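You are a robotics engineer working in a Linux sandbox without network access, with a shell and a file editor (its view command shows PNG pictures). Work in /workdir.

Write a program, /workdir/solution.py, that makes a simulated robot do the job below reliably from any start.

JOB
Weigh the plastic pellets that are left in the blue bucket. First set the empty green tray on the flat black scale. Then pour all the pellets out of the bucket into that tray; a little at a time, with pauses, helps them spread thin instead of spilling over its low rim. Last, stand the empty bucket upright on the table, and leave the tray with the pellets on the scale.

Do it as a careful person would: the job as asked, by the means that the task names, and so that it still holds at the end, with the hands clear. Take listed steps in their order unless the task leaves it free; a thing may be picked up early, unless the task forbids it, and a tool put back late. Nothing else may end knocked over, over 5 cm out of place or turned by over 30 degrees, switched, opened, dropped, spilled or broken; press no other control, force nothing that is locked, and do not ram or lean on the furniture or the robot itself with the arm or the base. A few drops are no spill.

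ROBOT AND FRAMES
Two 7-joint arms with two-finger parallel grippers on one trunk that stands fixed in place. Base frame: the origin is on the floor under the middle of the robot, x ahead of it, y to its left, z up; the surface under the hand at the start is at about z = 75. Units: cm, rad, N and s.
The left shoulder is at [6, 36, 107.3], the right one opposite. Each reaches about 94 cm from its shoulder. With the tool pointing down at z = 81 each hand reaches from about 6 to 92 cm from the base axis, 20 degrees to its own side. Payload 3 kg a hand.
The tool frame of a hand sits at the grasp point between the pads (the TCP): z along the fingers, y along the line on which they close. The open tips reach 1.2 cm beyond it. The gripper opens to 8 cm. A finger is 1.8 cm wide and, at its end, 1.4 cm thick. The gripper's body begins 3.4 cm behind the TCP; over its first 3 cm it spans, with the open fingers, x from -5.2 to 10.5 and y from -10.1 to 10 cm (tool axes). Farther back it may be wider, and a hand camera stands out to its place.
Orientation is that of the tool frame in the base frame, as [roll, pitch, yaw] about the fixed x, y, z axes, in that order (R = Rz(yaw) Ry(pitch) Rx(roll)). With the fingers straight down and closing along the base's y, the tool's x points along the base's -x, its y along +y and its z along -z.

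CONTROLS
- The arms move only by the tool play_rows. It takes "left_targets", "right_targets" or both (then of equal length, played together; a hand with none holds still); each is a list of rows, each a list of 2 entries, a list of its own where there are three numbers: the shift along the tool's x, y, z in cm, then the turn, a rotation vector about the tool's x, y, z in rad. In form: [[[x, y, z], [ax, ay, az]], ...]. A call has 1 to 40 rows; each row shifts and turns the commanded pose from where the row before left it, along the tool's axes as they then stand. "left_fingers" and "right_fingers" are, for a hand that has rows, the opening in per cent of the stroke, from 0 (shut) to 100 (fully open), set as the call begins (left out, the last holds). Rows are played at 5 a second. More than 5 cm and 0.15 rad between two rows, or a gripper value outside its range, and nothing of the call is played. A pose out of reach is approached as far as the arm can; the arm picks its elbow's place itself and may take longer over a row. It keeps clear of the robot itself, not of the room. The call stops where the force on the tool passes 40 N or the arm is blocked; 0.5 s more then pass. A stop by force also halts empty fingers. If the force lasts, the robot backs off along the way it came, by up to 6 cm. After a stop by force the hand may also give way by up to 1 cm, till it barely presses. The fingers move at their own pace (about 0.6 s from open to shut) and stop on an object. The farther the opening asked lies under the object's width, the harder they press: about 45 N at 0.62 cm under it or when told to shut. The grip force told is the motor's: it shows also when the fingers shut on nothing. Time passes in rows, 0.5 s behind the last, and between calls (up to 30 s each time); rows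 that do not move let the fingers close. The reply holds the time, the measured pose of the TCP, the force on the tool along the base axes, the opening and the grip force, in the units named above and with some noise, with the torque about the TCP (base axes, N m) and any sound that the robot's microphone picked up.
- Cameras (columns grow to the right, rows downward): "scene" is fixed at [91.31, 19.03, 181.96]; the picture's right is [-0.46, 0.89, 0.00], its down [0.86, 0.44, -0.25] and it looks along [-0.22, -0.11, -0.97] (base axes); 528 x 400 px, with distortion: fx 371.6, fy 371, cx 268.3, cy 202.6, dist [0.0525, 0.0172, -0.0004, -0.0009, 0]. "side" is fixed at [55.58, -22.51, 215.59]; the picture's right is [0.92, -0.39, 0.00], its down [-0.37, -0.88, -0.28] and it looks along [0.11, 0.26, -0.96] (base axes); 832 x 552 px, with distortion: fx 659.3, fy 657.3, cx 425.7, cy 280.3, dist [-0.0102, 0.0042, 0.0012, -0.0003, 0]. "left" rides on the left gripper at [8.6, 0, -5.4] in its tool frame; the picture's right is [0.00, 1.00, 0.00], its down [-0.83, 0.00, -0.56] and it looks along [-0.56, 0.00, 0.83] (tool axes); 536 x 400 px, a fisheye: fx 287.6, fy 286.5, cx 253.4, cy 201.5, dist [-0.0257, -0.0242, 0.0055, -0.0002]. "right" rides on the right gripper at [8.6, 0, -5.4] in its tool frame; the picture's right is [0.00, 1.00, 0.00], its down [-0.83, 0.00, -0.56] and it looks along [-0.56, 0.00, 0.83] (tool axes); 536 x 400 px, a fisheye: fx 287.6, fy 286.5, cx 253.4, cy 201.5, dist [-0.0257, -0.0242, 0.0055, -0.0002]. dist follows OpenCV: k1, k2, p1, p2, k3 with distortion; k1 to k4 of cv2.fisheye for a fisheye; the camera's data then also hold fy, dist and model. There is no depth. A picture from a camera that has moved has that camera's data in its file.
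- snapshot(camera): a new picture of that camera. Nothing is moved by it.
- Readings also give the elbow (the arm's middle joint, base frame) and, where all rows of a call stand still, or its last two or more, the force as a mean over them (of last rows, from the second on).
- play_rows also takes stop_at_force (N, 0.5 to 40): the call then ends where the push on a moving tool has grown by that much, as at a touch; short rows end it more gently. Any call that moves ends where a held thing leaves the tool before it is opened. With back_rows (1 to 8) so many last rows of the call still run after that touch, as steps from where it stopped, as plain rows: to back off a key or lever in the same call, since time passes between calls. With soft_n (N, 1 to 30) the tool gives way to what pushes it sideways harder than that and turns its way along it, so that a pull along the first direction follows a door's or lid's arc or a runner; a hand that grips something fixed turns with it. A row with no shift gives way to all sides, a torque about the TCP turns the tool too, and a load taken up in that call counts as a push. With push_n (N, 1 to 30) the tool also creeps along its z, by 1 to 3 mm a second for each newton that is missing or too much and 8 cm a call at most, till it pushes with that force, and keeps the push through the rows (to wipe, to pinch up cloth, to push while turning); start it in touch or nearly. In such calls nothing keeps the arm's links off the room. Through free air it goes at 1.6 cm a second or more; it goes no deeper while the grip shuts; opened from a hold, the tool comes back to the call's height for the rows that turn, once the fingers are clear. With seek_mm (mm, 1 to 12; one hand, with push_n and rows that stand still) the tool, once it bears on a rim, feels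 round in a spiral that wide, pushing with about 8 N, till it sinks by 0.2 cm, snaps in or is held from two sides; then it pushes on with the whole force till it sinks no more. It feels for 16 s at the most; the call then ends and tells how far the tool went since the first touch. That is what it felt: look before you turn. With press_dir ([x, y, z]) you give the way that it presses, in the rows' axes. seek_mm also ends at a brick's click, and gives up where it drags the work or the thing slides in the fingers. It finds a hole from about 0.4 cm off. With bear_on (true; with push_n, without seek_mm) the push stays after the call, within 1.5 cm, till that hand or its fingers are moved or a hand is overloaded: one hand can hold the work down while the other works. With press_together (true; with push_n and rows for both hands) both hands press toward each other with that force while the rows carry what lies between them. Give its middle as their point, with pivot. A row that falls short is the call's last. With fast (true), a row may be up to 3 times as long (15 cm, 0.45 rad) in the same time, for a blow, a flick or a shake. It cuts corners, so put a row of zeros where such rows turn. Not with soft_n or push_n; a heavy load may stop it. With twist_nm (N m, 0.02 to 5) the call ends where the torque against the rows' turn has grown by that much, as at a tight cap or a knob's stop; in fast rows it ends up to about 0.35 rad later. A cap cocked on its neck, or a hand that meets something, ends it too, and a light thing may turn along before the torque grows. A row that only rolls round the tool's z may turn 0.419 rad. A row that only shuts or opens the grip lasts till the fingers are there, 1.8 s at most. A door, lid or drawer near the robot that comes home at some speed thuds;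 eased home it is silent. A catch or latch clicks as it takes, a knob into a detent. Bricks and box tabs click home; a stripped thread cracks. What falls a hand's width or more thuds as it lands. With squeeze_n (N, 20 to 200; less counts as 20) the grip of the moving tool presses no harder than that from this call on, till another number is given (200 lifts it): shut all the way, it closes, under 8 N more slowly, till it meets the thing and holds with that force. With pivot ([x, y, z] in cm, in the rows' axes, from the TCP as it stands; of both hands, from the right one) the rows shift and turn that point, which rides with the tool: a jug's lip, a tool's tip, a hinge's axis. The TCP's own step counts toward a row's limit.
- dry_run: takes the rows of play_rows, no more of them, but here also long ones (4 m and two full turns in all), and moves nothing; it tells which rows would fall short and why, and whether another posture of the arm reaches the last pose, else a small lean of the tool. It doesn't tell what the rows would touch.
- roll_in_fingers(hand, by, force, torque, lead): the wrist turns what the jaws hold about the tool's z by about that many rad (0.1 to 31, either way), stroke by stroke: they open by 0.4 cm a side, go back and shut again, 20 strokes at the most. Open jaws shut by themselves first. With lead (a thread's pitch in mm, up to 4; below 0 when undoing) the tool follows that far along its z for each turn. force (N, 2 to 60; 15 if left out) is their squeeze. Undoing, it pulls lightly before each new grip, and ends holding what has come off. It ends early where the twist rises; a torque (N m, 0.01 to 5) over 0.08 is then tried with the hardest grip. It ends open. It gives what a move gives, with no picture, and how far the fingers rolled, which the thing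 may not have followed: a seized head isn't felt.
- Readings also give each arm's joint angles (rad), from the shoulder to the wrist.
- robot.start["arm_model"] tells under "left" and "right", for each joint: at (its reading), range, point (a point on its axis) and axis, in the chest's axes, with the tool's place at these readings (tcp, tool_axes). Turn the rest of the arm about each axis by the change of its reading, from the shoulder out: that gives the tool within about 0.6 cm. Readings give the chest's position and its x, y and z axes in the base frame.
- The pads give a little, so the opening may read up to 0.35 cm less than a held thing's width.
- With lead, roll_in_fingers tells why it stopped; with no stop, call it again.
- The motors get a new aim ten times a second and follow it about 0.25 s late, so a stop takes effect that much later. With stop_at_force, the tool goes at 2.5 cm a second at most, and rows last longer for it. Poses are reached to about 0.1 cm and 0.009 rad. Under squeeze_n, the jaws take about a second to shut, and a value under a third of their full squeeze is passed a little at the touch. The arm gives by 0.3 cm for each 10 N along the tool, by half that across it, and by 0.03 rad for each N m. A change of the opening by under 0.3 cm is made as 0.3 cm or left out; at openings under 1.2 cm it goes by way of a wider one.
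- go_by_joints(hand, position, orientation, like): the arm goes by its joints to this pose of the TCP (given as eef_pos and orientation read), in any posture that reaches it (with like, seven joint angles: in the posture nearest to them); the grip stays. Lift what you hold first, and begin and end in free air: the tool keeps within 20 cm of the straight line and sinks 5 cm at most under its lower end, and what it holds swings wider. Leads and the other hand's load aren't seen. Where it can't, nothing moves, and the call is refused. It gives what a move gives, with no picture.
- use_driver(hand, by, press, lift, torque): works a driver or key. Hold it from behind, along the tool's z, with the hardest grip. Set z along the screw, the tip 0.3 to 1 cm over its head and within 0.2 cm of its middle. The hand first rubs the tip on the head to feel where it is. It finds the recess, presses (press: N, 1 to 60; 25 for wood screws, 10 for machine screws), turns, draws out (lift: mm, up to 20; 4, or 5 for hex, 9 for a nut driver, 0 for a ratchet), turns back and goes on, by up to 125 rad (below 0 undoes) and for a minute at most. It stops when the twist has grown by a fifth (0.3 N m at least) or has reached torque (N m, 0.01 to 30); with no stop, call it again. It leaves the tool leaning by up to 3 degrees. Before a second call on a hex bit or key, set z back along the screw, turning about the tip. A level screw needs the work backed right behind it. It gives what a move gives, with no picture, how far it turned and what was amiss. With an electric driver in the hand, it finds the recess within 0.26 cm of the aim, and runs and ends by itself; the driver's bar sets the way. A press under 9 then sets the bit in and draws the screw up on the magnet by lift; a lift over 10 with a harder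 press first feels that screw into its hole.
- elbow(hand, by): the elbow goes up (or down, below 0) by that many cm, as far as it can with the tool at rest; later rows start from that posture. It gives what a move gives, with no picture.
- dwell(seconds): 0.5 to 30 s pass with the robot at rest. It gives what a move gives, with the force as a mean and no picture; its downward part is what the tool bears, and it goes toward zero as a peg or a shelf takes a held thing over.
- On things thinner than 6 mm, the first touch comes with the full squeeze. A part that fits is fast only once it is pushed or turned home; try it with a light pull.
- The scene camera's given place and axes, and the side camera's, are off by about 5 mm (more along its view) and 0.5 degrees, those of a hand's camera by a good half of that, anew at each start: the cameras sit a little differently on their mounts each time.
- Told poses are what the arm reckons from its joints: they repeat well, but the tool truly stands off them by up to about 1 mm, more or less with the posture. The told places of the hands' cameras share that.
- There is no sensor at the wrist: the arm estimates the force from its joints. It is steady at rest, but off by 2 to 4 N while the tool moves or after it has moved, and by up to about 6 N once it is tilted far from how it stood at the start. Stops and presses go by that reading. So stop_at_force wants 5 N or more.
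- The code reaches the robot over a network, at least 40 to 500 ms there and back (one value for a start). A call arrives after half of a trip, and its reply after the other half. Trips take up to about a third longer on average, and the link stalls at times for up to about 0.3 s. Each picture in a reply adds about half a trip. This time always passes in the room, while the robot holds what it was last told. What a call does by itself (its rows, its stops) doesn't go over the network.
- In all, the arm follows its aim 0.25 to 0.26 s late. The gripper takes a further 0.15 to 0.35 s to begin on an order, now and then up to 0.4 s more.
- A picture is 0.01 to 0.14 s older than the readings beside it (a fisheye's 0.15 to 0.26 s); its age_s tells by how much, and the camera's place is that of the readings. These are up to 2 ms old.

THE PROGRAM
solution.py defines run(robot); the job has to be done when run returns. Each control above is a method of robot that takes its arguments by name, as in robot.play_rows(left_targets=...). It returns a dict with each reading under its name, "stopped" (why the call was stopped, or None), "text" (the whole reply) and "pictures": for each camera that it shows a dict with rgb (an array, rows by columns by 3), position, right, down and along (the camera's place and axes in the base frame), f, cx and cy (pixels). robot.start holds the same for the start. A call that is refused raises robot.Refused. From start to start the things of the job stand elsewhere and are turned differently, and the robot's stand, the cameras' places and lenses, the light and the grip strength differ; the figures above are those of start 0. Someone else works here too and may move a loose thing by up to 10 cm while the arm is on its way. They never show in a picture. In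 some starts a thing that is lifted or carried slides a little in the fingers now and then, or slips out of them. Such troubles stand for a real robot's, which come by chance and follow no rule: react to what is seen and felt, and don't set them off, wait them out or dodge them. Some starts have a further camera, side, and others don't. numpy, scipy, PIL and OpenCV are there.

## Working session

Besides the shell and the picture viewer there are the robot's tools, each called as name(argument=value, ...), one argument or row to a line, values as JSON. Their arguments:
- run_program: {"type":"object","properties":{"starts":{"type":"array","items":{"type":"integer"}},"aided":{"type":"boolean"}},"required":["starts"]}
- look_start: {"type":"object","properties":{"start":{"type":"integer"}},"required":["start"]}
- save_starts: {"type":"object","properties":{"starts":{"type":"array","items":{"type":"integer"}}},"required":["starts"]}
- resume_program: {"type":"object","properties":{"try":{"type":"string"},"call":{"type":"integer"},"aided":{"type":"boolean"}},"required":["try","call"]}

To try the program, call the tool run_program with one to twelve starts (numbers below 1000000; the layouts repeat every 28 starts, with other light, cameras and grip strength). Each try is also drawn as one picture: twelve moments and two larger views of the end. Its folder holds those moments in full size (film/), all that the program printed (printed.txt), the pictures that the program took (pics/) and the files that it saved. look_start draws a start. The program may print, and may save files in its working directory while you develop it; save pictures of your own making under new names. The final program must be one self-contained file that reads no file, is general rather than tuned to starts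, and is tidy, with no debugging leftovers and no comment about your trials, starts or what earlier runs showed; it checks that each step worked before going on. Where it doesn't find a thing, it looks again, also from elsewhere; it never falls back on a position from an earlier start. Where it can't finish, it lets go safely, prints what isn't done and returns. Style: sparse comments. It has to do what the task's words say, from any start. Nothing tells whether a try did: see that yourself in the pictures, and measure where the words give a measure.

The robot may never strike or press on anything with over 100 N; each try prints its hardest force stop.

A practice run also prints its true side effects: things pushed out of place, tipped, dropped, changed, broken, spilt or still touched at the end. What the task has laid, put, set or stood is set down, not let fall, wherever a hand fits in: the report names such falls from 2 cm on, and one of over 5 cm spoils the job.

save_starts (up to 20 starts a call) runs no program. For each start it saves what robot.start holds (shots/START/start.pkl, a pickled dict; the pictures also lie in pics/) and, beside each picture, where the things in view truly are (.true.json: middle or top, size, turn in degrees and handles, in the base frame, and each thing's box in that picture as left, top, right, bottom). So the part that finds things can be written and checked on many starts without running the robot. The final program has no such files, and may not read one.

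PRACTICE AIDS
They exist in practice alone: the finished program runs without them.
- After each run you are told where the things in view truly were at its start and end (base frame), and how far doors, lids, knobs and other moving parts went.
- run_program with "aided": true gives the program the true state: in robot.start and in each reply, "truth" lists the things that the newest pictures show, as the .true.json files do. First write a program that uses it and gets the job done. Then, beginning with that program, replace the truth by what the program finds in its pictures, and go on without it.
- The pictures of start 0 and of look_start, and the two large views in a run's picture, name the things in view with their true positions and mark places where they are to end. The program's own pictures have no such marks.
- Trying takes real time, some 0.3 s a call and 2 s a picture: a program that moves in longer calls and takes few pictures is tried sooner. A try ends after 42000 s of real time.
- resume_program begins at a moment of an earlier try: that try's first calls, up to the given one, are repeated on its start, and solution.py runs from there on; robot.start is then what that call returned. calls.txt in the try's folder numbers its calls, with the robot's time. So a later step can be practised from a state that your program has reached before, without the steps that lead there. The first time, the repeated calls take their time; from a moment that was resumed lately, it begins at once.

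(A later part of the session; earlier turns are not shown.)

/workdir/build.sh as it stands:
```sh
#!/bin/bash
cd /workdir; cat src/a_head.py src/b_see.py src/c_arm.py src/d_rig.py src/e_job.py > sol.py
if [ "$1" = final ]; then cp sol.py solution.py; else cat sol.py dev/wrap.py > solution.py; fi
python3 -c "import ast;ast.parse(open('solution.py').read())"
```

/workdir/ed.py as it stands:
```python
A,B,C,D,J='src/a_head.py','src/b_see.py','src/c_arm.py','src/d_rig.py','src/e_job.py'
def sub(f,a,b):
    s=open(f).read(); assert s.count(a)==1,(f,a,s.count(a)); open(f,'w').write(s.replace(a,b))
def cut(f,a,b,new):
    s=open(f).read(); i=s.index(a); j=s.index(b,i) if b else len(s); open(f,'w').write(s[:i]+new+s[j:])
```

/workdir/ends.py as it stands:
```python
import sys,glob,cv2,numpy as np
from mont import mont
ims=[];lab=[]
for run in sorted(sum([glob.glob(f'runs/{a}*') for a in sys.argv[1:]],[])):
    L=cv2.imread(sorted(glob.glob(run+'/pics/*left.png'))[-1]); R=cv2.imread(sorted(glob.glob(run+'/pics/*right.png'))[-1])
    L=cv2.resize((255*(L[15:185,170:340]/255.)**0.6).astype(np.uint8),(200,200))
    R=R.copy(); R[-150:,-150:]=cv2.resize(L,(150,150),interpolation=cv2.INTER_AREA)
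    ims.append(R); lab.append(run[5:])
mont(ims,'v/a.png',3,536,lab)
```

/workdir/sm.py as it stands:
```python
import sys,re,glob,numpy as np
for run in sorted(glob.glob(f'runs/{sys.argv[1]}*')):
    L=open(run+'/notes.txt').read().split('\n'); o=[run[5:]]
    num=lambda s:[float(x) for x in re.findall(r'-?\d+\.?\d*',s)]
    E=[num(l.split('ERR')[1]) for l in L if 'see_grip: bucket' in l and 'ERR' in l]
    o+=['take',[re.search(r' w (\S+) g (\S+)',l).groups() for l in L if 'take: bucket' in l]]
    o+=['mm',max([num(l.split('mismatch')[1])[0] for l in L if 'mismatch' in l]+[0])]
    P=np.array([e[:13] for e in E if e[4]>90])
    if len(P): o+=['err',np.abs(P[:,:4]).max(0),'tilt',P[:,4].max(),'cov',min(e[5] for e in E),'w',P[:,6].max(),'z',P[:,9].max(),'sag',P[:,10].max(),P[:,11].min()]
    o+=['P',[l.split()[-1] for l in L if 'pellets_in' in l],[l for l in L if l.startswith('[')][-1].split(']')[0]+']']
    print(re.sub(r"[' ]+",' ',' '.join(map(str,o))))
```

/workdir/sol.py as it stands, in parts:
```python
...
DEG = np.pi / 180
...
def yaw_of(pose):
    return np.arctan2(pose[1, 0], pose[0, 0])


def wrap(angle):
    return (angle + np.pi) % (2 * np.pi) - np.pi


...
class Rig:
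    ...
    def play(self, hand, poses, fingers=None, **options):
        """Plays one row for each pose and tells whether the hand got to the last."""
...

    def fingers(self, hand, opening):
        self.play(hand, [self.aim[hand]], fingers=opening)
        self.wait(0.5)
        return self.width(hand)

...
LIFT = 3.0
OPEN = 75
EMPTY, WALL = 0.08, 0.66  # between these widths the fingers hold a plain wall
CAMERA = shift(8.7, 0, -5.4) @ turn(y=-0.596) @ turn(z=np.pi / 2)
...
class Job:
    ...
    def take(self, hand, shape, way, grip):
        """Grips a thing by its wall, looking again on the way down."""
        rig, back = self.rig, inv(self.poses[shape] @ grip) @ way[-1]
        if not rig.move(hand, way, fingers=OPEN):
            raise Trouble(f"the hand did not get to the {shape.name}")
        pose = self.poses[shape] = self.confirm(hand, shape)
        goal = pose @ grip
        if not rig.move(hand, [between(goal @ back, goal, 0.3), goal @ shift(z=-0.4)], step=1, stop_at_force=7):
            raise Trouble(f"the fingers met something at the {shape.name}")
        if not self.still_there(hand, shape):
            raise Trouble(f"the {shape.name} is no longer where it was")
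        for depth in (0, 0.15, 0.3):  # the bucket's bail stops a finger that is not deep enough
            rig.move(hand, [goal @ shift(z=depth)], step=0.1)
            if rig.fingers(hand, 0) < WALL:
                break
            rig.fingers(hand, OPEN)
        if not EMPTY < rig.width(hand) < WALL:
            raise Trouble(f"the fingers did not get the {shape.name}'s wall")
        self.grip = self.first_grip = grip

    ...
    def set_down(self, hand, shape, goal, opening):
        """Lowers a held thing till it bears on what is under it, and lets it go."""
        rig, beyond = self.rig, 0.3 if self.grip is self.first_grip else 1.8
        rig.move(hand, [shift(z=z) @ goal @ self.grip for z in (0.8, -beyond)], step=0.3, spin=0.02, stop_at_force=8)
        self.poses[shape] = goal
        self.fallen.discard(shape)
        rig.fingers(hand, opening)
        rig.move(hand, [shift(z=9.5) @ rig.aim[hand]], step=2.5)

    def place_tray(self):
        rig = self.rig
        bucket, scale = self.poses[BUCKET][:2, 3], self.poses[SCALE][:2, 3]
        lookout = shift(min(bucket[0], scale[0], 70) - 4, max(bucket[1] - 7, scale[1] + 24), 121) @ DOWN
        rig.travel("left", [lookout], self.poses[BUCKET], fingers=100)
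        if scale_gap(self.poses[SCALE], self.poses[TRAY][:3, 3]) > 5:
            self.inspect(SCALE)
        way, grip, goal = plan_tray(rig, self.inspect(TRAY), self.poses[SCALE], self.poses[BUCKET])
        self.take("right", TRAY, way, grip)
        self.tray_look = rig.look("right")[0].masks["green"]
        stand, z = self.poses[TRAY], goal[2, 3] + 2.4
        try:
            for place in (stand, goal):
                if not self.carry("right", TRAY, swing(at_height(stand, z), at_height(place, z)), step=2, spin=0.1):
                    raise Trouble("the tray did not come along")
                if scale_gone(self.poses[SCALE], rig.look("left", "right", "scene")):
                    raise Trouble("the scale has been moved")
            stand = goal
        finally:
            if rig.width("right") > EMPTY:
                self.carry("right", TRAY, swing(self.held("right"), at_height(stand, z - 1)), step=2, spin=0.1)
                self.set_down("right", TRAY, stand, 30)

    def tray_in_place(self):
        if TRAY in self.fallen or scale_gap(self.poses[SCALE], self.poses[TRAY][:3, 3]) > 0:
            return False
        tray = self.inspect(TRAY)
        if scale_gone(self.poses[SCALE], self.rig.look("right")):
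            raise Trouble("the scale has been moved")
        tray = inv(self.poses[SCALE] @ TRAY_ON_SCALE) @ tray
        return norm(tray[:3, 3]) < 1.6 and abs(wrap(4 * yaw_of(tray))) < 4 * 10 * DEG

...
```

```bash
cd /workdir && python3 - <<'E'
from ed import *
sub(D,'''    def fingers(self, hand, opening):
        self.play(hand, [self.aim[hand]], fingers=opening)
''','''    def fingers(self, hand, *openings):
        """Goes through the openings; an order that a force stop has halted is given again."""
        for opening in openings:
            for _ in range(3):
                if self.play(hand, [self.aim[hand]], fingers=opening):
                    break
''')
sub(J,'''OPEN = 75
''','''OPEN, EASING = 75, (29, 22, 15)  # openings; small steps let the bail slide aside
''')
sub(J,'rig.fingers(hand, 0) < WALL','rig.fingers(hand, *EASING, 0) < WALL')
sub(J,'''        self.fallen.discard(shape)
        rig.fingers(hand, opening)''','''        self.fallen.discard(shape)
        rig.fingers(hand, *EASING[::-1], opening)''')
sub(J,'TRAY, stand, 30)','TRAY, stand, 35)')
E
./build.sh
```

```text
(no output)
```

run_program(
  starts=[1020,1021,1022,1023,1024,1025,1026,1027,1028,1029],
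  aided=true,
)

```text
start 1020: the program ran to its end; ended at 274 s after 230 calls; force stops 0; side effects: none; picture: runs/037_start1020/film.png
truly, at the start (base frame, cm): finished parts tray middle [63.0, -28.0, 77.0], turned 0.0 degrees; pellet scale middle [77.8, 1.7, 75.9], turned -102.0 degrees; bucket middle [65.0, 30.0, 88.2], turned 0.0 degrees; aisle row first table top top [134.0, 2.0, 75.0], turned 0.0 degrees; bucket handle middle [65.0, 16.7, 98.8], turned to 93.0 degrees (shut 93.0, open -93.0); pellet scale tare button middle [68.2, -1.8, 76.9], slid to -0.0 (shut 0.0, open 0.2)
truly, at the end (base frame, cm): finished parts tray middle [79.7, 1.4, 78.8], turned -12.0 degrees; pellet scale middle [77.8, 1.7, 75.9], turned -102.0 degrees; bucket middle [64.7, 30.6, 88.2], turned -1.0 degrees; aisle row first table top top [134.0, 2.0, 75.0], turned 0.0 degrees; bucket handle middle [64.5, 17.3, 98.8], turned to 93.0 degrees (shut 93.0, open -93.0); pellet scale tare button middle [68.2, -1.8, 76.9], slid to -0.0 (shut 0.0, open 0.2)
truly, parts that move: bucket handle turns from 93 (shut) to -93 (open) degrees: 93 at the start, 86.4 to 93 on the way, 93 at the end; pellet scale tare button slides from 0 (shut) to 2 (open) mm: -0 at the start, -0 to -0 on the way, -0 at the end
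Starting over: the fingers met something at the tray
Done.

start 1021: the program ran to its end; ended at 385 s after 247 calls; force stops 0; side effects: none; picture: runs/037_start1021/film.png
truly, at the start (base frame, cm): finished parts tray middle [68.0, -28.0, 77.0], turned 0.0 degrees; pellet scale middle [70.0, -2.0, 75.9], turned 90.0 degrees; bucket middle [57.6, 25.4, 88.2], turned 174.0 degrees; aisle row first table top top [139.0, 2.0, 75.0], turned 0.0 degrees; bucket handle middle [59.1, 38.6, 98.8], turned to 93.0 degrees (shut 93.0, open -93.0); pellet scale tare button middle [78.6, 3.5, 76.9], slid to -0.0 (shut 0.0, open 0.2)
truly, at the end (base frame, cm): finished parts tray middle [68.1, -2.0, 78.8], turned 0.0 degrees; pellet scale middle [70.0, -2.0, 75.9], turned 90.0 degrees; bucket middle [57.9, 27.1, 88.2], turned -1.0 degrees; aisle row first table top top [139.0, 2.0, 75.0], turned 0.0 degrees; bucket handle middle [57.6, 13.8, 98.8], turned to 93.0 degrees (shut 93.0, open -93.0); pellet scale tare button middle [78.6, 3.5, 76.9], slid to -0.0 (shut 0.0, open 0.2)
truly, parts that move: bucket handle turns from 93 (shut) to -93 (open) degrees: 93 at the start, 87.2 to 93 on the way, 93 at the end; pellet scale tare button slides from 0 (shut) to 2 (open) mm: -0 at the start, -0 to -0 on the way, -0 at the end
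Done.

start 1022: the program ran to its end; ended at 578 s after 483 calls; force stops 0; side effects: none; picture: runs/037_start1022/film.png
truly, at the start (base frame, cm): finished parts tray middle [68.0, -23.0, 77.0], turned 0.0 degrees; pellet scale middle [82.0, 6.6, 75.9], turned 5.0 degrees; bucket middle [70.0, 35.0, 88.2], turned 0.0 degrees; aisle row first table top top [139.0, 7.0, 75.0], turned 0.0 degrees; bucket handle middle [70.0, 21.7, 98.8], turned to 93.0 degrees (shut 93.0, open -93.0)
truly, at the end (base frame, cm): finished parts tray middle [81.1, 8.2, 78.8], turned 95.0 degrees; pellet scale middle [82.0, 6.6, 75.9], turned 5.0 degrees; bucket middle [69.4, 34.7, 88.2], turned -1.0 degrees; aisle row first table top top [139.0, 7.0, 75.0], turned 0.0 degrees; bucket handle middle [69.2, 21.5, 98.8], turned to 93.0 degrees (shut 93.0, open -93.0); pellet scale tare button middle [88.2, -1.5, 76.9], slid to -0.0 (shut 0.0, open 0.2)
truly, parts that move: bucket handle turns from 93 (shut) to -93 (open) degrees: 93 at the start, 81.7 to 93 on the way, 93 at the end; pellet scale tare button slides from 0 (shut) to 2 (open) mm: -0 at the start, -0 to -0 on the way, -0 at the end
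Starting over: the tray does not stand well on the scale
Starting over: the tray does not stand well on the scale
Starting over: the tray does not stand well on the scale
Starting over: the tray does not stand well on the scale
Starting over: the tray does not stand well on the scale
Starting over: the tray does not stand well on the scale
Done.

start 1023: the program ran to its end; ended at 324 s after 300 calls; force stops 0; side effects: none; picture: runs/037_start1023/film.png
truly, at the start (base frame, cm): finished parts tray middle [68.0, -28.0, 77.0], turned 0.0 degrees; pellet scale middle [50.3, -0.9, 75.9], turned 3.0 degrees; bucket middle [70.0, 30.0, 88.2], turned 0.0 degrees; aisle row first table top top [139.0, 2.0, 75.0], turned 0.0 degrees; bucket handle middle [70.0, 16.7, 98.8], turned to 93.0 degrees (shut 93.0, open -93.0); pellet scale tare button middle [56.2, -9.3, 76.9], slid to -0.0 (shut 0.0, open 0.2)
truly, at the end (base frame, cm): finished parts tray middle [50.3, 1.0, 78.8], turned 92.0 degrees; pellet scale middle [50.3, -0.9, 75.9], turned 3.0 degrees; bucket middle [71.5, 31.0, 88.2], turned 0.0 degrees; aisle row first table top top [139.0, 2.0, 75.0], turned 0.0 degrees; pellet scale tare button middle [56.2, -9.3, 76.9], slid to -0.0 (shut 0.0, open 0.2); bucket handle middle [71.4, 17.8, 98.8], turned to 93.0 degrees (shut 93.0, open -93.0)
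truly, parts that move: bucket handle turns from 93 (shut) to -93 (open) degrees: 93 at the start, 85.3 to 93 on the way, 93 at the end; pellet scale tare button slides from 0 (shut) to 2 (open) mm: -0 at the start, -0 to -0 on the way, -0 at the end
  !![24] stopped in row 5 (right hand): the held thing left the tool; the commanded pose is now the measured one
Starting over: the tray slipped out of the fingers
Starting over: the bucket has slid down to its rim
Done.

start 1024: the program ran to its end; ended at 257 s after 213 calls; force stops 0; side effects: none; picture: runs/037_start1024/film.png
truly, at the start (base frame, cm): finished parts tray middle [68.0, -33.0, 77.0], turned 0.0 degrees; pellet scale middle [66.1, -2.9, 75.9], turned 3.0 degrees; bucket middle [70.0, 25.0, 88.2], turned 0.0 degrees; aisle row first table top top [139.0, -3.0, 75.0], turned 0.0 degrees; bucket handle middle [70.0, 11.7, 98.8], turned to 93.0 degrees (shut 93.0, open -93.0)
truly, at the end (base frame, cm): finished parts tray middle [66.0, -1.0, 78.8], turned 93.0 degrees; pellet scale middle [66.1, -2.9, 75.9], turned 3.0 degrees; bucket middle [70.4, 24.9, 88.2], turned 0.0 degrees; aisle row first table top top [139.0, -3.0, 75.0], turned 0.0 degrees; bucket handle middle [70.3, 11.6, 98.8], turned to 93.0 degrees (shut 93.0, open -93.0); pellet scale tare button middle [72.1, -11.2, 76.9], slid to -0.0 (shut 0.0, open 0.2)
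truly, parts that move: bucket handle turns from 93 (shut) to -93 (open) degrees: 93 at the start, 86.1 to 93 on the way, 93 at the end; pellet scale tare button slides from 0 (shut) to 2 (open) mm: -0 at the start, -0 to -0 on the way, -0 at the end
Done.

start 1025: the program ran to its end; ended at 382 s after 310 calls; force stops 1, the hardest at 40 N; side effects: none; picture: runs/037_start1025/film.png
truly, at the start (base frame, cm): finished parts tray middle [68.0, -23.0, 77.0], turned 0.0 degrees; pellet scale middle [68.2, 8.2, 75.9], turned 0.0 degrees; bucket middle [56.6, 37.1, 88.2], turned -170.0 degrees; aisle row first table top top [139.0, 7.0, 75.0], turned 0.0 degrees; bucket handle middle [54.2, 50.2, 98.8], turned to 93.0 degrees (shut 93.0, open -93.0); pellet scale tare button middle [73.7, -0.4, 76.9], slid to -0.0 (shut 0.0, open 0.2)
truly, at the end (base frame, cm): finished parts tray middle [68.5, 9.9, 78.8], turned 91.0 degrees; pellet scale middle [68.2, 8.2, 75.9], turned 0.0 degrees; bucket middle [54.6, 41.2, 88.2], turned 1.0 degrees; aisle row first table top top [139.0, 7.0, 75.0], turned 0.0 degrees; pellet scale tare button middle [73.7, -0.4, 76.9], slid to -0.0 (shut 0.0, open 0.2); bucket handle middle [54.8, 27.9, 98.8], turned to 93.0 degrees (shut 93.0, open -93.0)
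truly, parts that move: bucket handle turns from 93 (shut) to -93 (open) degrees: 93 at the start, 83.3 to 93 on the way, 93 at the end; pellet scale tare button slides from 0 (shut) to 2 (open) mm: -0 at the start, -0 to -0 on the way, -0 at the end
Starting over: the bucket has slid down to its rim
  !![103] stopped in row 1 (left hand): the force on the tool passed its limit at 40 N (the readings are from after the 
  !![105] stopped in row 1 (left hand): the held thing left the tool; the commanded pose is now the measured one
Starting over: the bucket has slid down to its rim
Done.

start 1026: the program ran to its end; ended at 217 s after 214 calls; force stops 0; side effects: none; picture: runs/037_start1026/film.png
truly, at the start (base frame, cm): finished parts tray middle [63.0, -28.0, 77.0], turned 0.0 degrees; pellet scale middle [55.0, 2.9, 75.9], turned 77.0 degrees; bucket middle [65.0, 30.0, 88.2], turned 0.0 degrees; aisle row first table top top [134.0, 2.0, 75.0], turned 0.0 degrees; bucket handle middle [65.0, 16.7, 98.8], turned to 93.0 degrees (shut 93.0, open -93.0); pellet scale tare button middle [64.6, 6.3, 76.9], slid to -0.0 (shut 0.0, open 0.2)
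truly, at the end (base frame, cm): finished parts tray middle [53.2, 3.4, 78.8], turned -13.0 degrees; pellet scale middle [55.0, 2.9, 75.9], turned 77.0 degrees; bucket middle [65.1, 30.5, 88.2], turned 0.0 degrees; aisle row first table top top [134.0, 2.0, 75.0], turned 0.0 degrees; bucket handle middle [65.0, 17.2, 98.8], turned to 93.0 degrees (shut 93.0, open -93.0); pellet scale tare button middle [64.6, 6.3, 76.9], slid to -0.0 (shut 0.0, open 0.2)
truly, parts that move: bucket handle turns from 93 (shut) to -93 (open) degrees: 93 at the start, 87.1 to 93 on the way, 93 at the end; pellet scale tare button slides from 0 (shut) to 2 (open) mm: -0 at the start, -0 to -0 on the way, -0 at the end
  !![62] stopped in row 1 (left hand): the held thing left the tool; the commanded pose is now the measured one
Done.

start 1027: the program ran to its end; ended at 230 s after 213 calls; force stops 0; side effects: none; picture: runs/037_start1027/film.png
truly, at the start (base frame, cm): finished parts tray middle [63.0, -23.0, 77.0], turned 0.0 degrees; pellet scale middle [68.9, 7.6, 75.9], turned 6.0 degrees; bucket middle [65.0, 35.0, 88.2], turned 0.0 degrees; aisle row first table top top [134.0, 7.0, 75.0], turned 0.0 degrees; bucket handle middle [65.0, 21.7, 98.8], turned to 93.0 degrees (shut 93.0, open -93.0); pellet scale tare button middle [75.2, -0.4, 76.9], slid to -0.0 (shut 0.0, open 0.2)
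truly, at the end (base frame, cm): finished parts tray middle [68.8, 9.5, 78.8], turned 96.0 degrees; pellet scale middle [68.9, 7.6, 75.9], turned 6.0 degrees; bucket middle [64.4, 35.6, 88.2], turned -2.0 degrees; aisle row first table top top [134.0, 7.0, 75.0], turned 0.0 degrees; bucket handle middle [64.0, 22.3, 98.8], turned to 93.0 degrees (shut 93.0, open -93.0); pellet scale tare button middle [75.2, -0.4, 76.9], slid to -0.0 (shut 0.0, open 0.2)
truly, parts that move: bucket handle turns from 93 (shut) to -93 (open) degrees: 93 at the start, 87.2 to 93 on the way, 93 at the end; pellet scale tare button slides from 0 (shut) to 2 (open) mm: -0 at the start, -0 to -0 on the way, -0 at the end
Done.

start 1028: the program ran to its end; ended at 280 s after 269 calls; force stops 1, the hardest at 40 N; side effects: none; picture: runs/037_start1028/film.png
truly, at the start (base frame, cm): finished parts tray middle [73.0, -23.0, 77.0], turned 0.0 degrees; pellet scale middle [82.5, 7.2, 75.9], turned 64.0 degrees; bucket middle [75.0, 35.0, 88.2], turned 0.0 degrees; aisle row first table top top [144.0, 7.0, 75.0], turned 0.0 degrees; bucket handle middle [75.0, 21.7, 98.8], turned to 93.0 degrees (shut 93.0, open -93.0)
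truly, at the end (base frame, cm): finished parts tray middle [80.6, 7.4, 78.8], turned -34.0 degrees; pellet scale middle [82.5, 7.2, 75.9], turned 64.0 degrees; bucket middle [74.1, 35.0, 88.2], turned 0.0 degrees; aisle row first table top top [144.0, 7.0, 75.0], turned 0.0 degrees; bucket handle middle [74.2, 21.7, 98.8], turned to 93.0 degrees (shut 93.0, open -93.0); pellet scale tare button middle [92.6, 8.3, 76.9], slid to -0.0 (shut 0.0, open 0.2)
truly, parts that move: bucket handle turns from 93 (shut) to -93 (open) degrees: 93 at the start, 86.8 to 93 on the way, 93 at the end; pellet scale tare button slides from 0 (shut) to 2 (open) mm: -0 at the start, -0 to -0 on the way, -0 at the end
  !![11] stopped in row 11 (right hand): the force on the tool passed its limit at 40 N (the readings are from after th
Starting over: the fingers met something at the tray
  !![46] stopped in row 9 (right hand): the held thing left the tool; the commanded pose is now the measured one
Starting over: the tray slipped out of the fingers
Done.

start 1029: the program ran to its end; ended at 313 s after 263 calls; force stops 0; side effects: none; picture: runs/037_start1029/film.png
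truly, at the start (base frame, cm): finished parts tray middle [68.0, -28.0, 77.0], turned 0.0 degrees; pellet scale middle [53.8, 0.3, 75.9], turned 91.0 degrees; bucket middle [57.3, 30.2, 88.2], turned -172.0 degrees; aisle row first table top top [139.0, 2.0, 75.0], turned 0.0 degrees; bucket handle middle [55.5, 43.3, 98.8], turned to 93.0 degrees (shut 93.0, open -93.0); pellet scale tare button middle [62.3, 6.0, 76.9], slid to -0.0 (shut 0.0, open 0.2)
truly, at the end (base frame, cm): finished parts tray middle [51.9, 0.2, 78.8], turned 1.0 degrees; pellet scale middle [53.8, 0.3, 75.9], turned 91.0 degrees; bucket middle [55.6, 30.4, 88.2], turned 5.0 degrees; aisle row first table top top [139.0, 2.0, 75.0], turned 0.0 degrees; bucket handle middle [56.9, 17.1, 98.8], turned to 93.0 degrees (shut 93.0, open -93.0); pellet scale tare button middle [62.3, 6.0, 76.9], slid to -0.0 (shut 0.0, open 0.2)
truly, parts that move: bucket handle turns from 93 (shut) to -93 (open) degrees: 93 at the start, 86.8 to 93 on the way, 93 at the end; pellet scale tare button slides from 0 (shut) to 2 (open) mm: -0 at the start, -0 to -0 on the way, -0 at the end
Starting over: the tray is no longer where it was
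Done.
```

```bash
cd /workdir && grep -v "bucket\|mismatch" runs/037_start1022/notes.txt | head -34 | cut -c1-150; grep -v "snapshot\|dwell" runs/037_start1022/log.txt | sed -n 11,20p | cut -c1-215; echo; grep -v "snapshot\|dwell" runs/037_start1025/log.txt | awk '$1>=95 && $1<=112' | cut -c1-150; grep -v "snapshot\|dwell" runs/037_start1026/log.txt | awk '$1>=58 && $1<=66' | cut -c1-150;  grep -v "snapshot\|dwell" runs/037_start1028/log.txt | awk '$1>=8 && $1<=12' | cut -c1-150
```

```text
[0 0s] update: scale [82.3  6.7 75.9] yaw -85 tilt 0.0 ERR [0.3 0.1 0. ] -0 tilt 0 cov 0.92
[0 0s] update: tray [ 67.4 -23.1  77. ] yaw -0 tilt 0.0 ERR [-0.6 -0.1  0. ] -0 tilt 0 cov 1.0
[4 8s] update: scale [81.7  6.5 75.9] yaw -85 tilt 0.0 ERR [-0.3 -0.1  0. ] -0 tilt 0 cov 0.88
[7 12s] update: tray [ 67.3 -23.1  77. ] yaw -0 tilt 0.0 ERR [-0.7 -0.1  0. ] -0 tilt 0 cov 1.0
[7 12s] plan_tray: [-8.8  2.5  2.6] [-0.   -0.94  0.34] goal yaw 95
[10 18s] confirm: tray [ 68.  -23.6  77. ] yaw -0 tilt 0.0 ERR [ 0.  -0.6  0. ] -0 tilt 0 cov 0.96
[21 32s] take: tray [ 68.  -23.6  77. ] yaw -0 tilt 0.0 ERR [ 0.  -0.6  0. ] -0 tilt 0 w 0.38 g 32.7
[26 36s] see_grip: tray [ 68.  -23.5  81.2] yaw -0 tilt 0.1 ERR [-0.  -0.5  0.1] -0 tilt 0 cov 0.79 w 0.38 grip [-8.8  2.5  2.6]
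[31 42s] see_grip: tray [81.5  8.3 81.2] yaw 95 tilt 0.1 ERR [ 0.4  0.1 -0. ] -0 tilt 0 cov 0.79 w 0.38 grip [-8.8  2.5  2.6]
[36 45s] see_grip: tray [81.5  8.3 80.2] yaw 95 tilt 0.1 ERR [ 0.4  0.  -0. ] -0 tilt 0 cov 0.79 w 0.38 grip [-8.8  2.5  2.6]
[46 64s] update: tray [79.9  8.  78.8] yaw 95 tilt 0.0 ERR [-1.2 -0.3  0. ] -0 tilt 0 cov 1.0
## Starting over: the tray does not stand well on the scale
[49 64s] update: tray [80.2  7.8 78.8] yaw 95 tilt 0.0 ERR [-0.9 -0.5  0. ] -0 tilt 0 cov 1.0
[49 64s] update: tray [79.9  8.  78.8] yaw 95 tilt 0.0 ERR [-1.2 -0.3  0. ] -0 tilt 0 cov 1.0
[52 68s] update: tray [79.8  8.  78.8] yaw 95 tilt 0.0 ERR [-1.3 -0.3  0. ] -0 tilt 0 cov 1.0
[52 68s] plan_tray: [-8.8  2.5  2.6] [-0.   -0.94  0.34] goal yaw 95
[55 76s] confirm: tray [81.6  8.3 78.8] yaw 95 tilt 0.0 ERR [ 0.5 -0.   0. ] -0 tilt 0 cov 1.0
[66 91s] take: tray [81.6  8.3 78.8] yaw 95 tilt 0.0 ERR [0.5 0.1 0. ] -0 tilt 0 w 0.38 g 32.5
[71 95s] see_grip: tray [81.5  8.3 81.1] yaw 95 tilt 0.4 ERR [ 0.4  0.1 -0. ] -0 tilt 0 cov 0.75 w 0.38 grip [-8.8  2.5  2.6]
[76 98s] see_grip: tray [81.5  8.3 81.1] yaw 95 tilt 0.4 ERR [0.4 0.1 0. ] -0 tilt 1 cov 0.75 w 0.38 grip [-8.8  2.5  2.6]
[81 101s] see_grip: tray [81.5  8.3 80.2] yaw 95 tilt 0.1 ERR [0.4 0.  0.1] -0 tilt 0 cov 0.75 w 0.38 grip [-8.8  2.5  2.6]
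[91 120s] update: tray [80.   8.  78.8] yaw 95 tilt 0.0 ERR [-1.1 -0.3  0. ] -0 tilt 0 cov 1.0
## Starting over: the tray does not stand well on the scale
[94 120s] update: tray [80.2  7.9 78.8] yaw 95 tilt 0.0 ERR [-0.9 -0.4  0. ] -0 tilt 0 cov 1.0
[94 120s] update: tray [80.   8.  78.8] yaw 95 tilt 0.0 ERR [-1.1 -0.3  0. ] -0 tilt 0 cov 1.0
[97 123s] update: tray [80.   8.1 78.8] yaw 95 tilt 0.0 ERR [-1.1 -0.2  0. ] -0 tilt 0 cov 1.0
[97 123s] plan_tray: [-8.8  2.5  2.6] [-0.   -0.94  0.34] goal yaw 95
[100 132s] confirm: tray [81.6  8.3 78.8] yaw 94 tilt 0.0 ERR [ 0.5 -0.   0. ] -1 tilt 0 cov 0.96
[111 146s] take: tray [81.6  8.3 78.8] yaw 94 tilt 0.0 ERR [0.4 0.1 0. ] 0 tilt 0 w 0.38 g 32.9
[116 150s] see_grip: tray [81.6  8.2 81. ] yaw 94 tilt 0.4 ERR [ 0.4 -0.  -0.1] 0 tilt 1 cov 0.75 w 0.38 grip [-8.8  2.5  2.6]
[121 153s] see_grip: tray [81.5  8.3 81.1] yaw 95 tilt 0.2 ERR [0.4 0.  0. ] -0 tilt 0 cov 0.75 w 0.38 grip [-8.8  2.5  2.6]
[126 156s] see_grip: tray [81.5  8.3 80.1] yaw 95 tilt 0.2 ERR [0.4 0.1 0. ] -0 tilt 0 cov 0.75 w 0.38 grip [-8.8  2.5  2.6]
[136 175s] update: tray [79.9  8.  78.8] yaw 95 tilt 0.0 ERR [-1.2 -0.3  0. ] 0 tilt 0 cov 1.0
## Starting over: the tray does not stand well on the scale
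24 play_rows {'right_targets': 5} 34.6 [59.21, -21.01, 81.79] [0.2, -0.8, -0.7] [0.12, 0.13, -0.2] 0.38 32.8 [0.173, 0.496, 0.171, 2.082, -0.602, 0.787, -0.761]
29 play_rows {'right_targets': 20} 41.2 [79.72, -0.64, 81.79] [-1.5, 0.6, 1.0] [-0.15, -0.15, 0.01] 0.38 33.4 [0.162, 1.127, 0.469, 1.136, -0.806, 0.717, -2.351]
34 play_rows {'right_targets': 3} 44.2 [79.73, -0.63, 80.73] [-1.9, -1.4, -0.3] [0.11, -0.18, 0.19] 0.38 33.4 [0.168, 1.148, 0.463, 1.122, -0.81, 0.707, -2.349]
37 play_rows {'right_targets': 8, 'stop_at_force': 8} 47.8 [79.77, -0.64, 79.4] [-1.2, -1.6, 5.3] [-0.08, -0.11, 0.07] 0.38 33.1 [0.175, 1.176, 0.454, 1.101, -0.812, 0.696, -2.349]
38 play_rows {'right_targets': 1, 'right_fingers': 15} 49.7 [79.77, -0.65, 79.41] [-0.8, -1.1, 0.8] [0.07, -0.2, 0.05] 1.18 0.0 [0.175, 1.176, 0.454, 1.103, -0.812, 0.695, -2.349]
39 play_rows {'right_targets': 1, 'right_fingers': 22} 50.8 [79.77, -0.65, 79.41] [-0.9, -1.0, 0.8] [0.08, -0.19, 0.04] 1.78 0.0 [0.175, 1.176, 0.454, 1.103, -0.812, 0.695, -2.349]
40 play_rows {'right_targets': 1, 'right_fingers': 29} 52.0 [79.77, -0.65, 79.41] [-0.9, -1.0, 0.7] [0.07, -0.22, 0.05] 2.29 0.1 [0.175, 1.176, 0.454, 1.103, -0.812, 0.695, -2.349]
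41 play_rows {'right_targets': 1, 'right_fingers': 35} 53.2 [79.77, -0.65, 79.41] [-0.9, -0.9, 0.8] [0.05, -0.18, 0.03] 2.77 0.2 [0.175, 1.176, 0.454, 1.103, -0.812, 0.695, -2.349]
43 play_rows {'right_targets': 6} 56.2 [79.7, -0.6, 88.54] [-1.6, -1.2, 1.1] [0.15, -0.15, -0.11] 2.77 0.1 [0.136, 1.009, 0.508, 1.183, -0.761, 0.791, -2.382]
44 play_rows {'right_targets': 32, 'right_fingers': 100} 63.3 [65.52, -3.64, 103.85] [-0.7, -0.9, 1.8] [0.2, -0.12, 0.05] 8.0 0.1 [0.342, 0.288, 0.195, 1.871, -0.346, 0.709, 0.75]

96 play_rows {'left_targets': 12, 'stop_at_force': 7} 142.9 [51.76, 29.48, 98.49] [-0.5, 0.0, 0.9] [-0.02, -0.19, 0.02] 6.0 0.1 [0.468, -0.15, -0.295,
101 play_rows {'left_targets': 7} 147.0 [51.8, 29.49, 98.23] [-0.6, -1.1, 4.1] [-0.19, -0.06, 0.02] 6.0 0.0 [0.468, -0.145, -0.295, 2.485, -0.237, 0.7
102 play_rows {'left_targets': 1, 'left_fingers': 29} 149.1 [51.85, 29.54, 98.22] [-4.2, -1.1, 10.6] [-0.25, -0.29, 0.05] 2.3 0.0 [0.468, -0.145, -0.2
103 play_rows {'left_targets': 1, 'left_fingers': 22} 150.1 [51.85, 29.51, 98.18] [-2.3, -0.5, 2.4] [-0.08, -0.14, -0.14] 2.77 2.0 [0.468, -0.141, -0.
104 play_rows {'left_targets': 1, 'left_fingers': 22} 151.8 [51.84, 29.5, 98.26] [-1.6, -0.1, -0.4] [-0.02, -0.06, -0.16] 1.73 0.5 [0.468, -0.143, -0.
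105 play_rows {'left_targets': 1, 'left_fingers': 15} 153.1 [51.82, 29.47, 98.27] [-1.5, 0.2, 0.0] [-0.02, -0.04, -0.09] 0.6 1.6 [0.468, -0.145, -0.29
106 play_rows {'left_targets': 1, 'left_fingers': 15} 153.9 [51.81, 29.43, 98.26] [-2.1, -0.7, -0.3] [0.02, -0.05, -0.13] 1.27 0.5 [0.468, -0.143, -0.
107 play_rows {'left_targets': 1, 'left_fingers': 0} 155.2 [51.81, 29.43, 98.21] [-1.2, -0.1, 0.4] [-0.03, 0.03, -0.25] 0.51 24.7 [0.468, -0.143, -0.2
109 play_rows {'left_targets': 7} 158.5 [51.89, 29.57, 101.24] [-0.2, -0.1, -5.0] [-0.57, 0.3, -0.16] 0.52 25.0 [0.464, -0.197, -0.288, 2.452, -0.23, 
59 play_rows {'left_targets': 7} 70.6 [59.83, 18.56, 98.25] [-0.4, 0.7, 0.9] [-0.05, -0.24, 0.06] 6.01 0.0 [0.215, 0.159, 0.131, 2.108, -0.185, 0.885,
60 play_rows {'left_targets': 1, 'left_fingers': 29} 71.8 [59.82, 18.57, 98.22] [-0.5, 0.4, 0.9] [-0.06, -0.19, 0.02] 2.31 1.0 [0.215, 0.159, 0.131, 2
61 play_rows {'left_targets': 1, 'left_fingers': 22} 72.8 [59.82, 18.56, 98.2] [-0.5, 0.0, 0.8] [-0.05, -0.19, 0.02] 1.83 0.2 [0.215, 0.159, 0.131, 2.
62 play_rows {'left_targets': 1, 'left_fingers': 15} 74.2 [59.82, 18.57, 98.2] [-1.6, 1.9, 0.3] [0.0, -0.28, 0.0] 0.42 4.8 [0.216, 0.159, 0.129, 2.108
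63 play_rows {'left_targets': 1, 'left_fingers': 15} 75.0 [59.82, 18.54, 98.18] [-1.1, 0.0, -0.7] [-0.1, -0.07, -0.08] 1.24 0.1 [0.216, 0.159, 0.129, 
64 play_rows {'left_targets': 1, 'left_fingers': 0} 76.2 [59.82, 18.58, 98.13] [-0.9, 1.0, 0.2] [0.02, 0.0, 0.03] 0.4 26.0 [0.216, 0.161, 0.129, 2.11,
66 play_rows {'left_targets': 7} 79.3 [59.83, 18.49, 101.24] [-0.2, 0.0, -4.1] [-0.39, 0.11, -0.1] 0.42 26.2 [0.213, 0.117, 0.133, 2.08, -0.162, 0.951
8 play_rows {'right_targets': 6, 'right_fingers': 75} 13.8 [70.24, -29.68, 86.29] [1.3, 1.9, 2.3] [-0.25, 0.33, 0.11] 5.99 0.0 [0.038, 0.518, 0.061, 1
11 play_rows {'right_targets': 11, 'stop_at_force': 7} 18.9 [70.26, -29.96, 78.51] [-1.0, 1.5, 0.3] [-0.32, -0.12, 0.18] 5.99 0.1 [0.049, 0.684, 0.044
12 play_rows {'right_targets': 8} 21.1 [70.28, -29.99, 88.8] [1.3, 0.1, -0.4] [0.03, 0.26, 0.05] 5.99 0.0 [0.035, 0.471, 0.063, 1.957, -0.073, 0.581, 
```

```bash
cd /workdir && python3 - <<'E'
from ed import *
sub(D,'''    def fingers(self, hand, *openings):
        """Goes through the openings; an order that a force stop has halted is given again."""
        for opening in openings:
            for _ in range(3):
                if self.play(hand, [self.aim[hand]], fingers=opening):
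                    break
''','''    def fingers(self, hand, opening):
        for _ in range(3):  # a force stop halts the fingers
            if self.play(hand, [self.aim[hand]], fingers=opening):
                break
''')
sub(J,'''OPEN, EASING = 75, (29, 22, 15)  # openings; small steps let the bail slide aside
''','''OPEN = 75
''')
sub(J,'rig.fingers(hand, *EASING, 0) < WALL','rig.fingers(hand, 0) < WALL')
sub(J,'*EASING[::-1], opening','opening')
sub(J,'TRAY, stand, 35)','TRAY, stand, 30)')
sub(J,'norm(tray[:3, 3]) < 1.6 and abs(wrap(4 * yaw_of(tray))) < 4 * 10 * DEG','norm(tray[:3, 3]) < 2.7 and abs(wrap(4 * yaw_of(tray))) < 4 * 12 * DEG')
E
./build.sh; python3 sm.py 037 | cut -c1-230; python3 ends.py 037; grep -v "bucket\|mismatch" runs/037_start1028/notes.txt | sed -n 4,24p | cut -c1-150
```

```text
037_start1020 take [( 0.39 , 23.8 )] mm 0.0 err [0.7 0.5 0.6 2. ] tilt 138.0 cov 0.5 w 0.57 z 23.9 sag 6.0 -3.0 P [ 0 , 0 , 0.58 ] [230 274s]
037_start1021 take [( 0.46 , 4.8 ), ( 0.4 , 14.2 )] mm 0.0 err [0.3 1. 0.7 1. ] tilt 137.0 cov 0.62 w 0.4 z 24.4 sag 3.0 -1.0 P [ 0 , 0 , 0.60 ] [247 384s]
037_start1022 take [( 0.42 , 3.9 )] mm 0.0 err [0.4 0.4 0.3 1. ] tilt 138.0 cov 0.79 w 0.44 z 24.8 sag 3.0 -4.0 P [ 0 , 0 , 0.64 ] [483 577s]
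037_start1023 take [( 0.41 , 5.3 ), ( 0.43 , 7.2 )] mm 0.002 err [0.7 0.3 0.5 1. ] tilt 138.0 cov 0.71 w 0.41 z 23.9 sag 2.0 -2.0 P [ 0 , 0 , 0.62 ] [300 324s]
037_start1024 take [( 0.42 , 28.9 )] mm 0.0 err [0.5 0.8 0.8 3. ] tilt 137.0 cov 0.75 w 0.53 z 23.8 sag 5.0 -6.0 P [ 0 , 0 , 0.64 ] [213 256s]
037_start1025 take [( 0.39 , 24.9 ), ( 0.51 , 25.4 ), ( 0.42 , 24.2 )] mm 0.0 err [0.3 1.1 1.1 2. ] tilt 138.0 cov 0.54 w 0.58 z 24.3 sag 8.0 -4.0 P [ 0 , 0 , 0.62 ] [310 382s]
037_start1026 take [( 0.4 , 25.9 )] mm 0.0 err [0.6 1. 0.4 1. ] tilt 137.0 cov 0.71 w 0.5 z 24.0 sag 4.0 -2.0 P [ 0 , 0 , 0.60 ] [214 217s]
037_start1027 take [( 0.38 , 12.9 )] mm 0.0 err [1.2 0.3 0.3 1. ] tilt 138.0 cov 0.75 w 0.42 z 23.5 sag 2.0 -1.0 P [ 0 , 0 , 0.53 ] [213 230s]
037_start1028 take [( 0.4 , 29.0 )] mm 0.0 err [0.9 0.9 0.5 2. ] tilt 137.0 cov 0.67 w 0.52 z 24.3 sag 5.0 -2.0 P [ 0 , 0 , 0.51 ] [269 280s]
037_start1029 take [( 0.38 , 34.3 ), ( 0.54 , 34.0 )] mm 0.0 err [0.4 0.4 0.4 5. ] tilt 136.0 cov 0.71 w 0.58 z 23.9 sag 2.0 -1.0 P [ 0 , 0 , 0.55 ] [263 313s]
[7 11s] update: tray [ 72.7 -22.9  77. ] yaw -0 tilt 0.0 ERR [-0.3  0.1  0. ] -0 tilt 0 cov 1.0
[7 11s] plan_tray: [-2.5 -6.8  2.2] [-0.99  0.   -0.14] goal yaw -26
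[10 15s] confirm: tray [ 72.8 -23.2  77. ] yaw -0 tilt 0.0 ERR [-0.2 -0.2  0. ] -0 tilt 0 cov 0.92
##   !![11] stopped in row 11 (right hand): the force on the tool passed its limit at 40 N (the readings are from after th
## Starting over: the fingers met something at the tray
[17 22s] update: tray [ 72.9 -32.1  77. ] yaw -1 tilt 0.0 ERR [0.2 0.1 0. ] 0 tilt 0 cov 1.0
[21 29s] update: scale [82.3  7.4 75.9] yaw -26 tilt 0.0 ERR [-0.2  0.2  0. ] -0 tilt 0 cov 0.92
[24 33s] update: tray [ 72.3 -32.1  77. ] yaw -1 tilt 0.0 ERR [-0.4  0.1  0. ] 0 tilt 0 cov 1.0
[24 33s] plan_tray: [-2.5 -6.8  2.2] [-0.99  0.   -0.14] goal yaw -26
[27 36s] confirm: tray [ 72.6 -32.3  77. ] yaw -1 tilt 0.0 ERR [-0.1 -0.1  0. ] 0 tilt 0 cov 0.92
[38 50s] take: tray [ 72.6 -32.3  77. ] yaw -1 tilt 0.0 ERR [-0.1 -0.   0. ] -1 tilt 0 w 0.31 g 29.3
[43 53s] see_grip: tray [ 72.7 -32.3  81.2] yaw -1 tilt 0.3 ERR [ 0.  -0.   0.1] -1 tilt 0 cov 0.79 w 0.31 grip [-2.5 -6.8  2.2]
##   !![46] stopped in row 9 (right hand): the held thing left the tool; the commanded pose is now the measured one
## Starting over: the tray slipped out of the fingers
[56 62s] update: tray [ 75.1 -22.2  77. ] yaw -11 tilt 0.0 ERR [ 0. -0.  0.] -0 tilt 0 cov 1.0
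[60 68s] update: scale [82.3  7.4 75.9] yaw -26 tilt 0.0 ERR [-0.2  0.2  0. ] -0 tilt 0 cov 0.92
[63 72s] update: tray [ 74.7 -22.2  77. ] yaw -11 tilt 0.0 ERR [-0.4  0.   0. ] -0 tilt 0 cov 1.0
[63 72s] plan_tray: [-8.8 -2.5  2.2] [-0.   -0.99 -0.14] goal yaw -26
[66 77s] confirm: tray [ 74.8 -22.6  77. ] yaw -11 tilt 0.0 ERR [-0.3 -0.4  0. ] -0 tilt 0 cov 0.96
[77 90s] take: tray [ 74.8 -22.6  77. ] yaw -11 tilt 0.0 ERR [-0.2  0.9  0. ] 8 tilt 0 w 0.56 g 28.7
[82 94s] see_grip: tray [ 74.8 -22.6  81.1] yaw -11 tilt 0.2 ERR [-0.2  0.9  0. ] 8 tilt 1 cov 0.83 w 0.56 grip [-8.8 -2.5  2.2]
```

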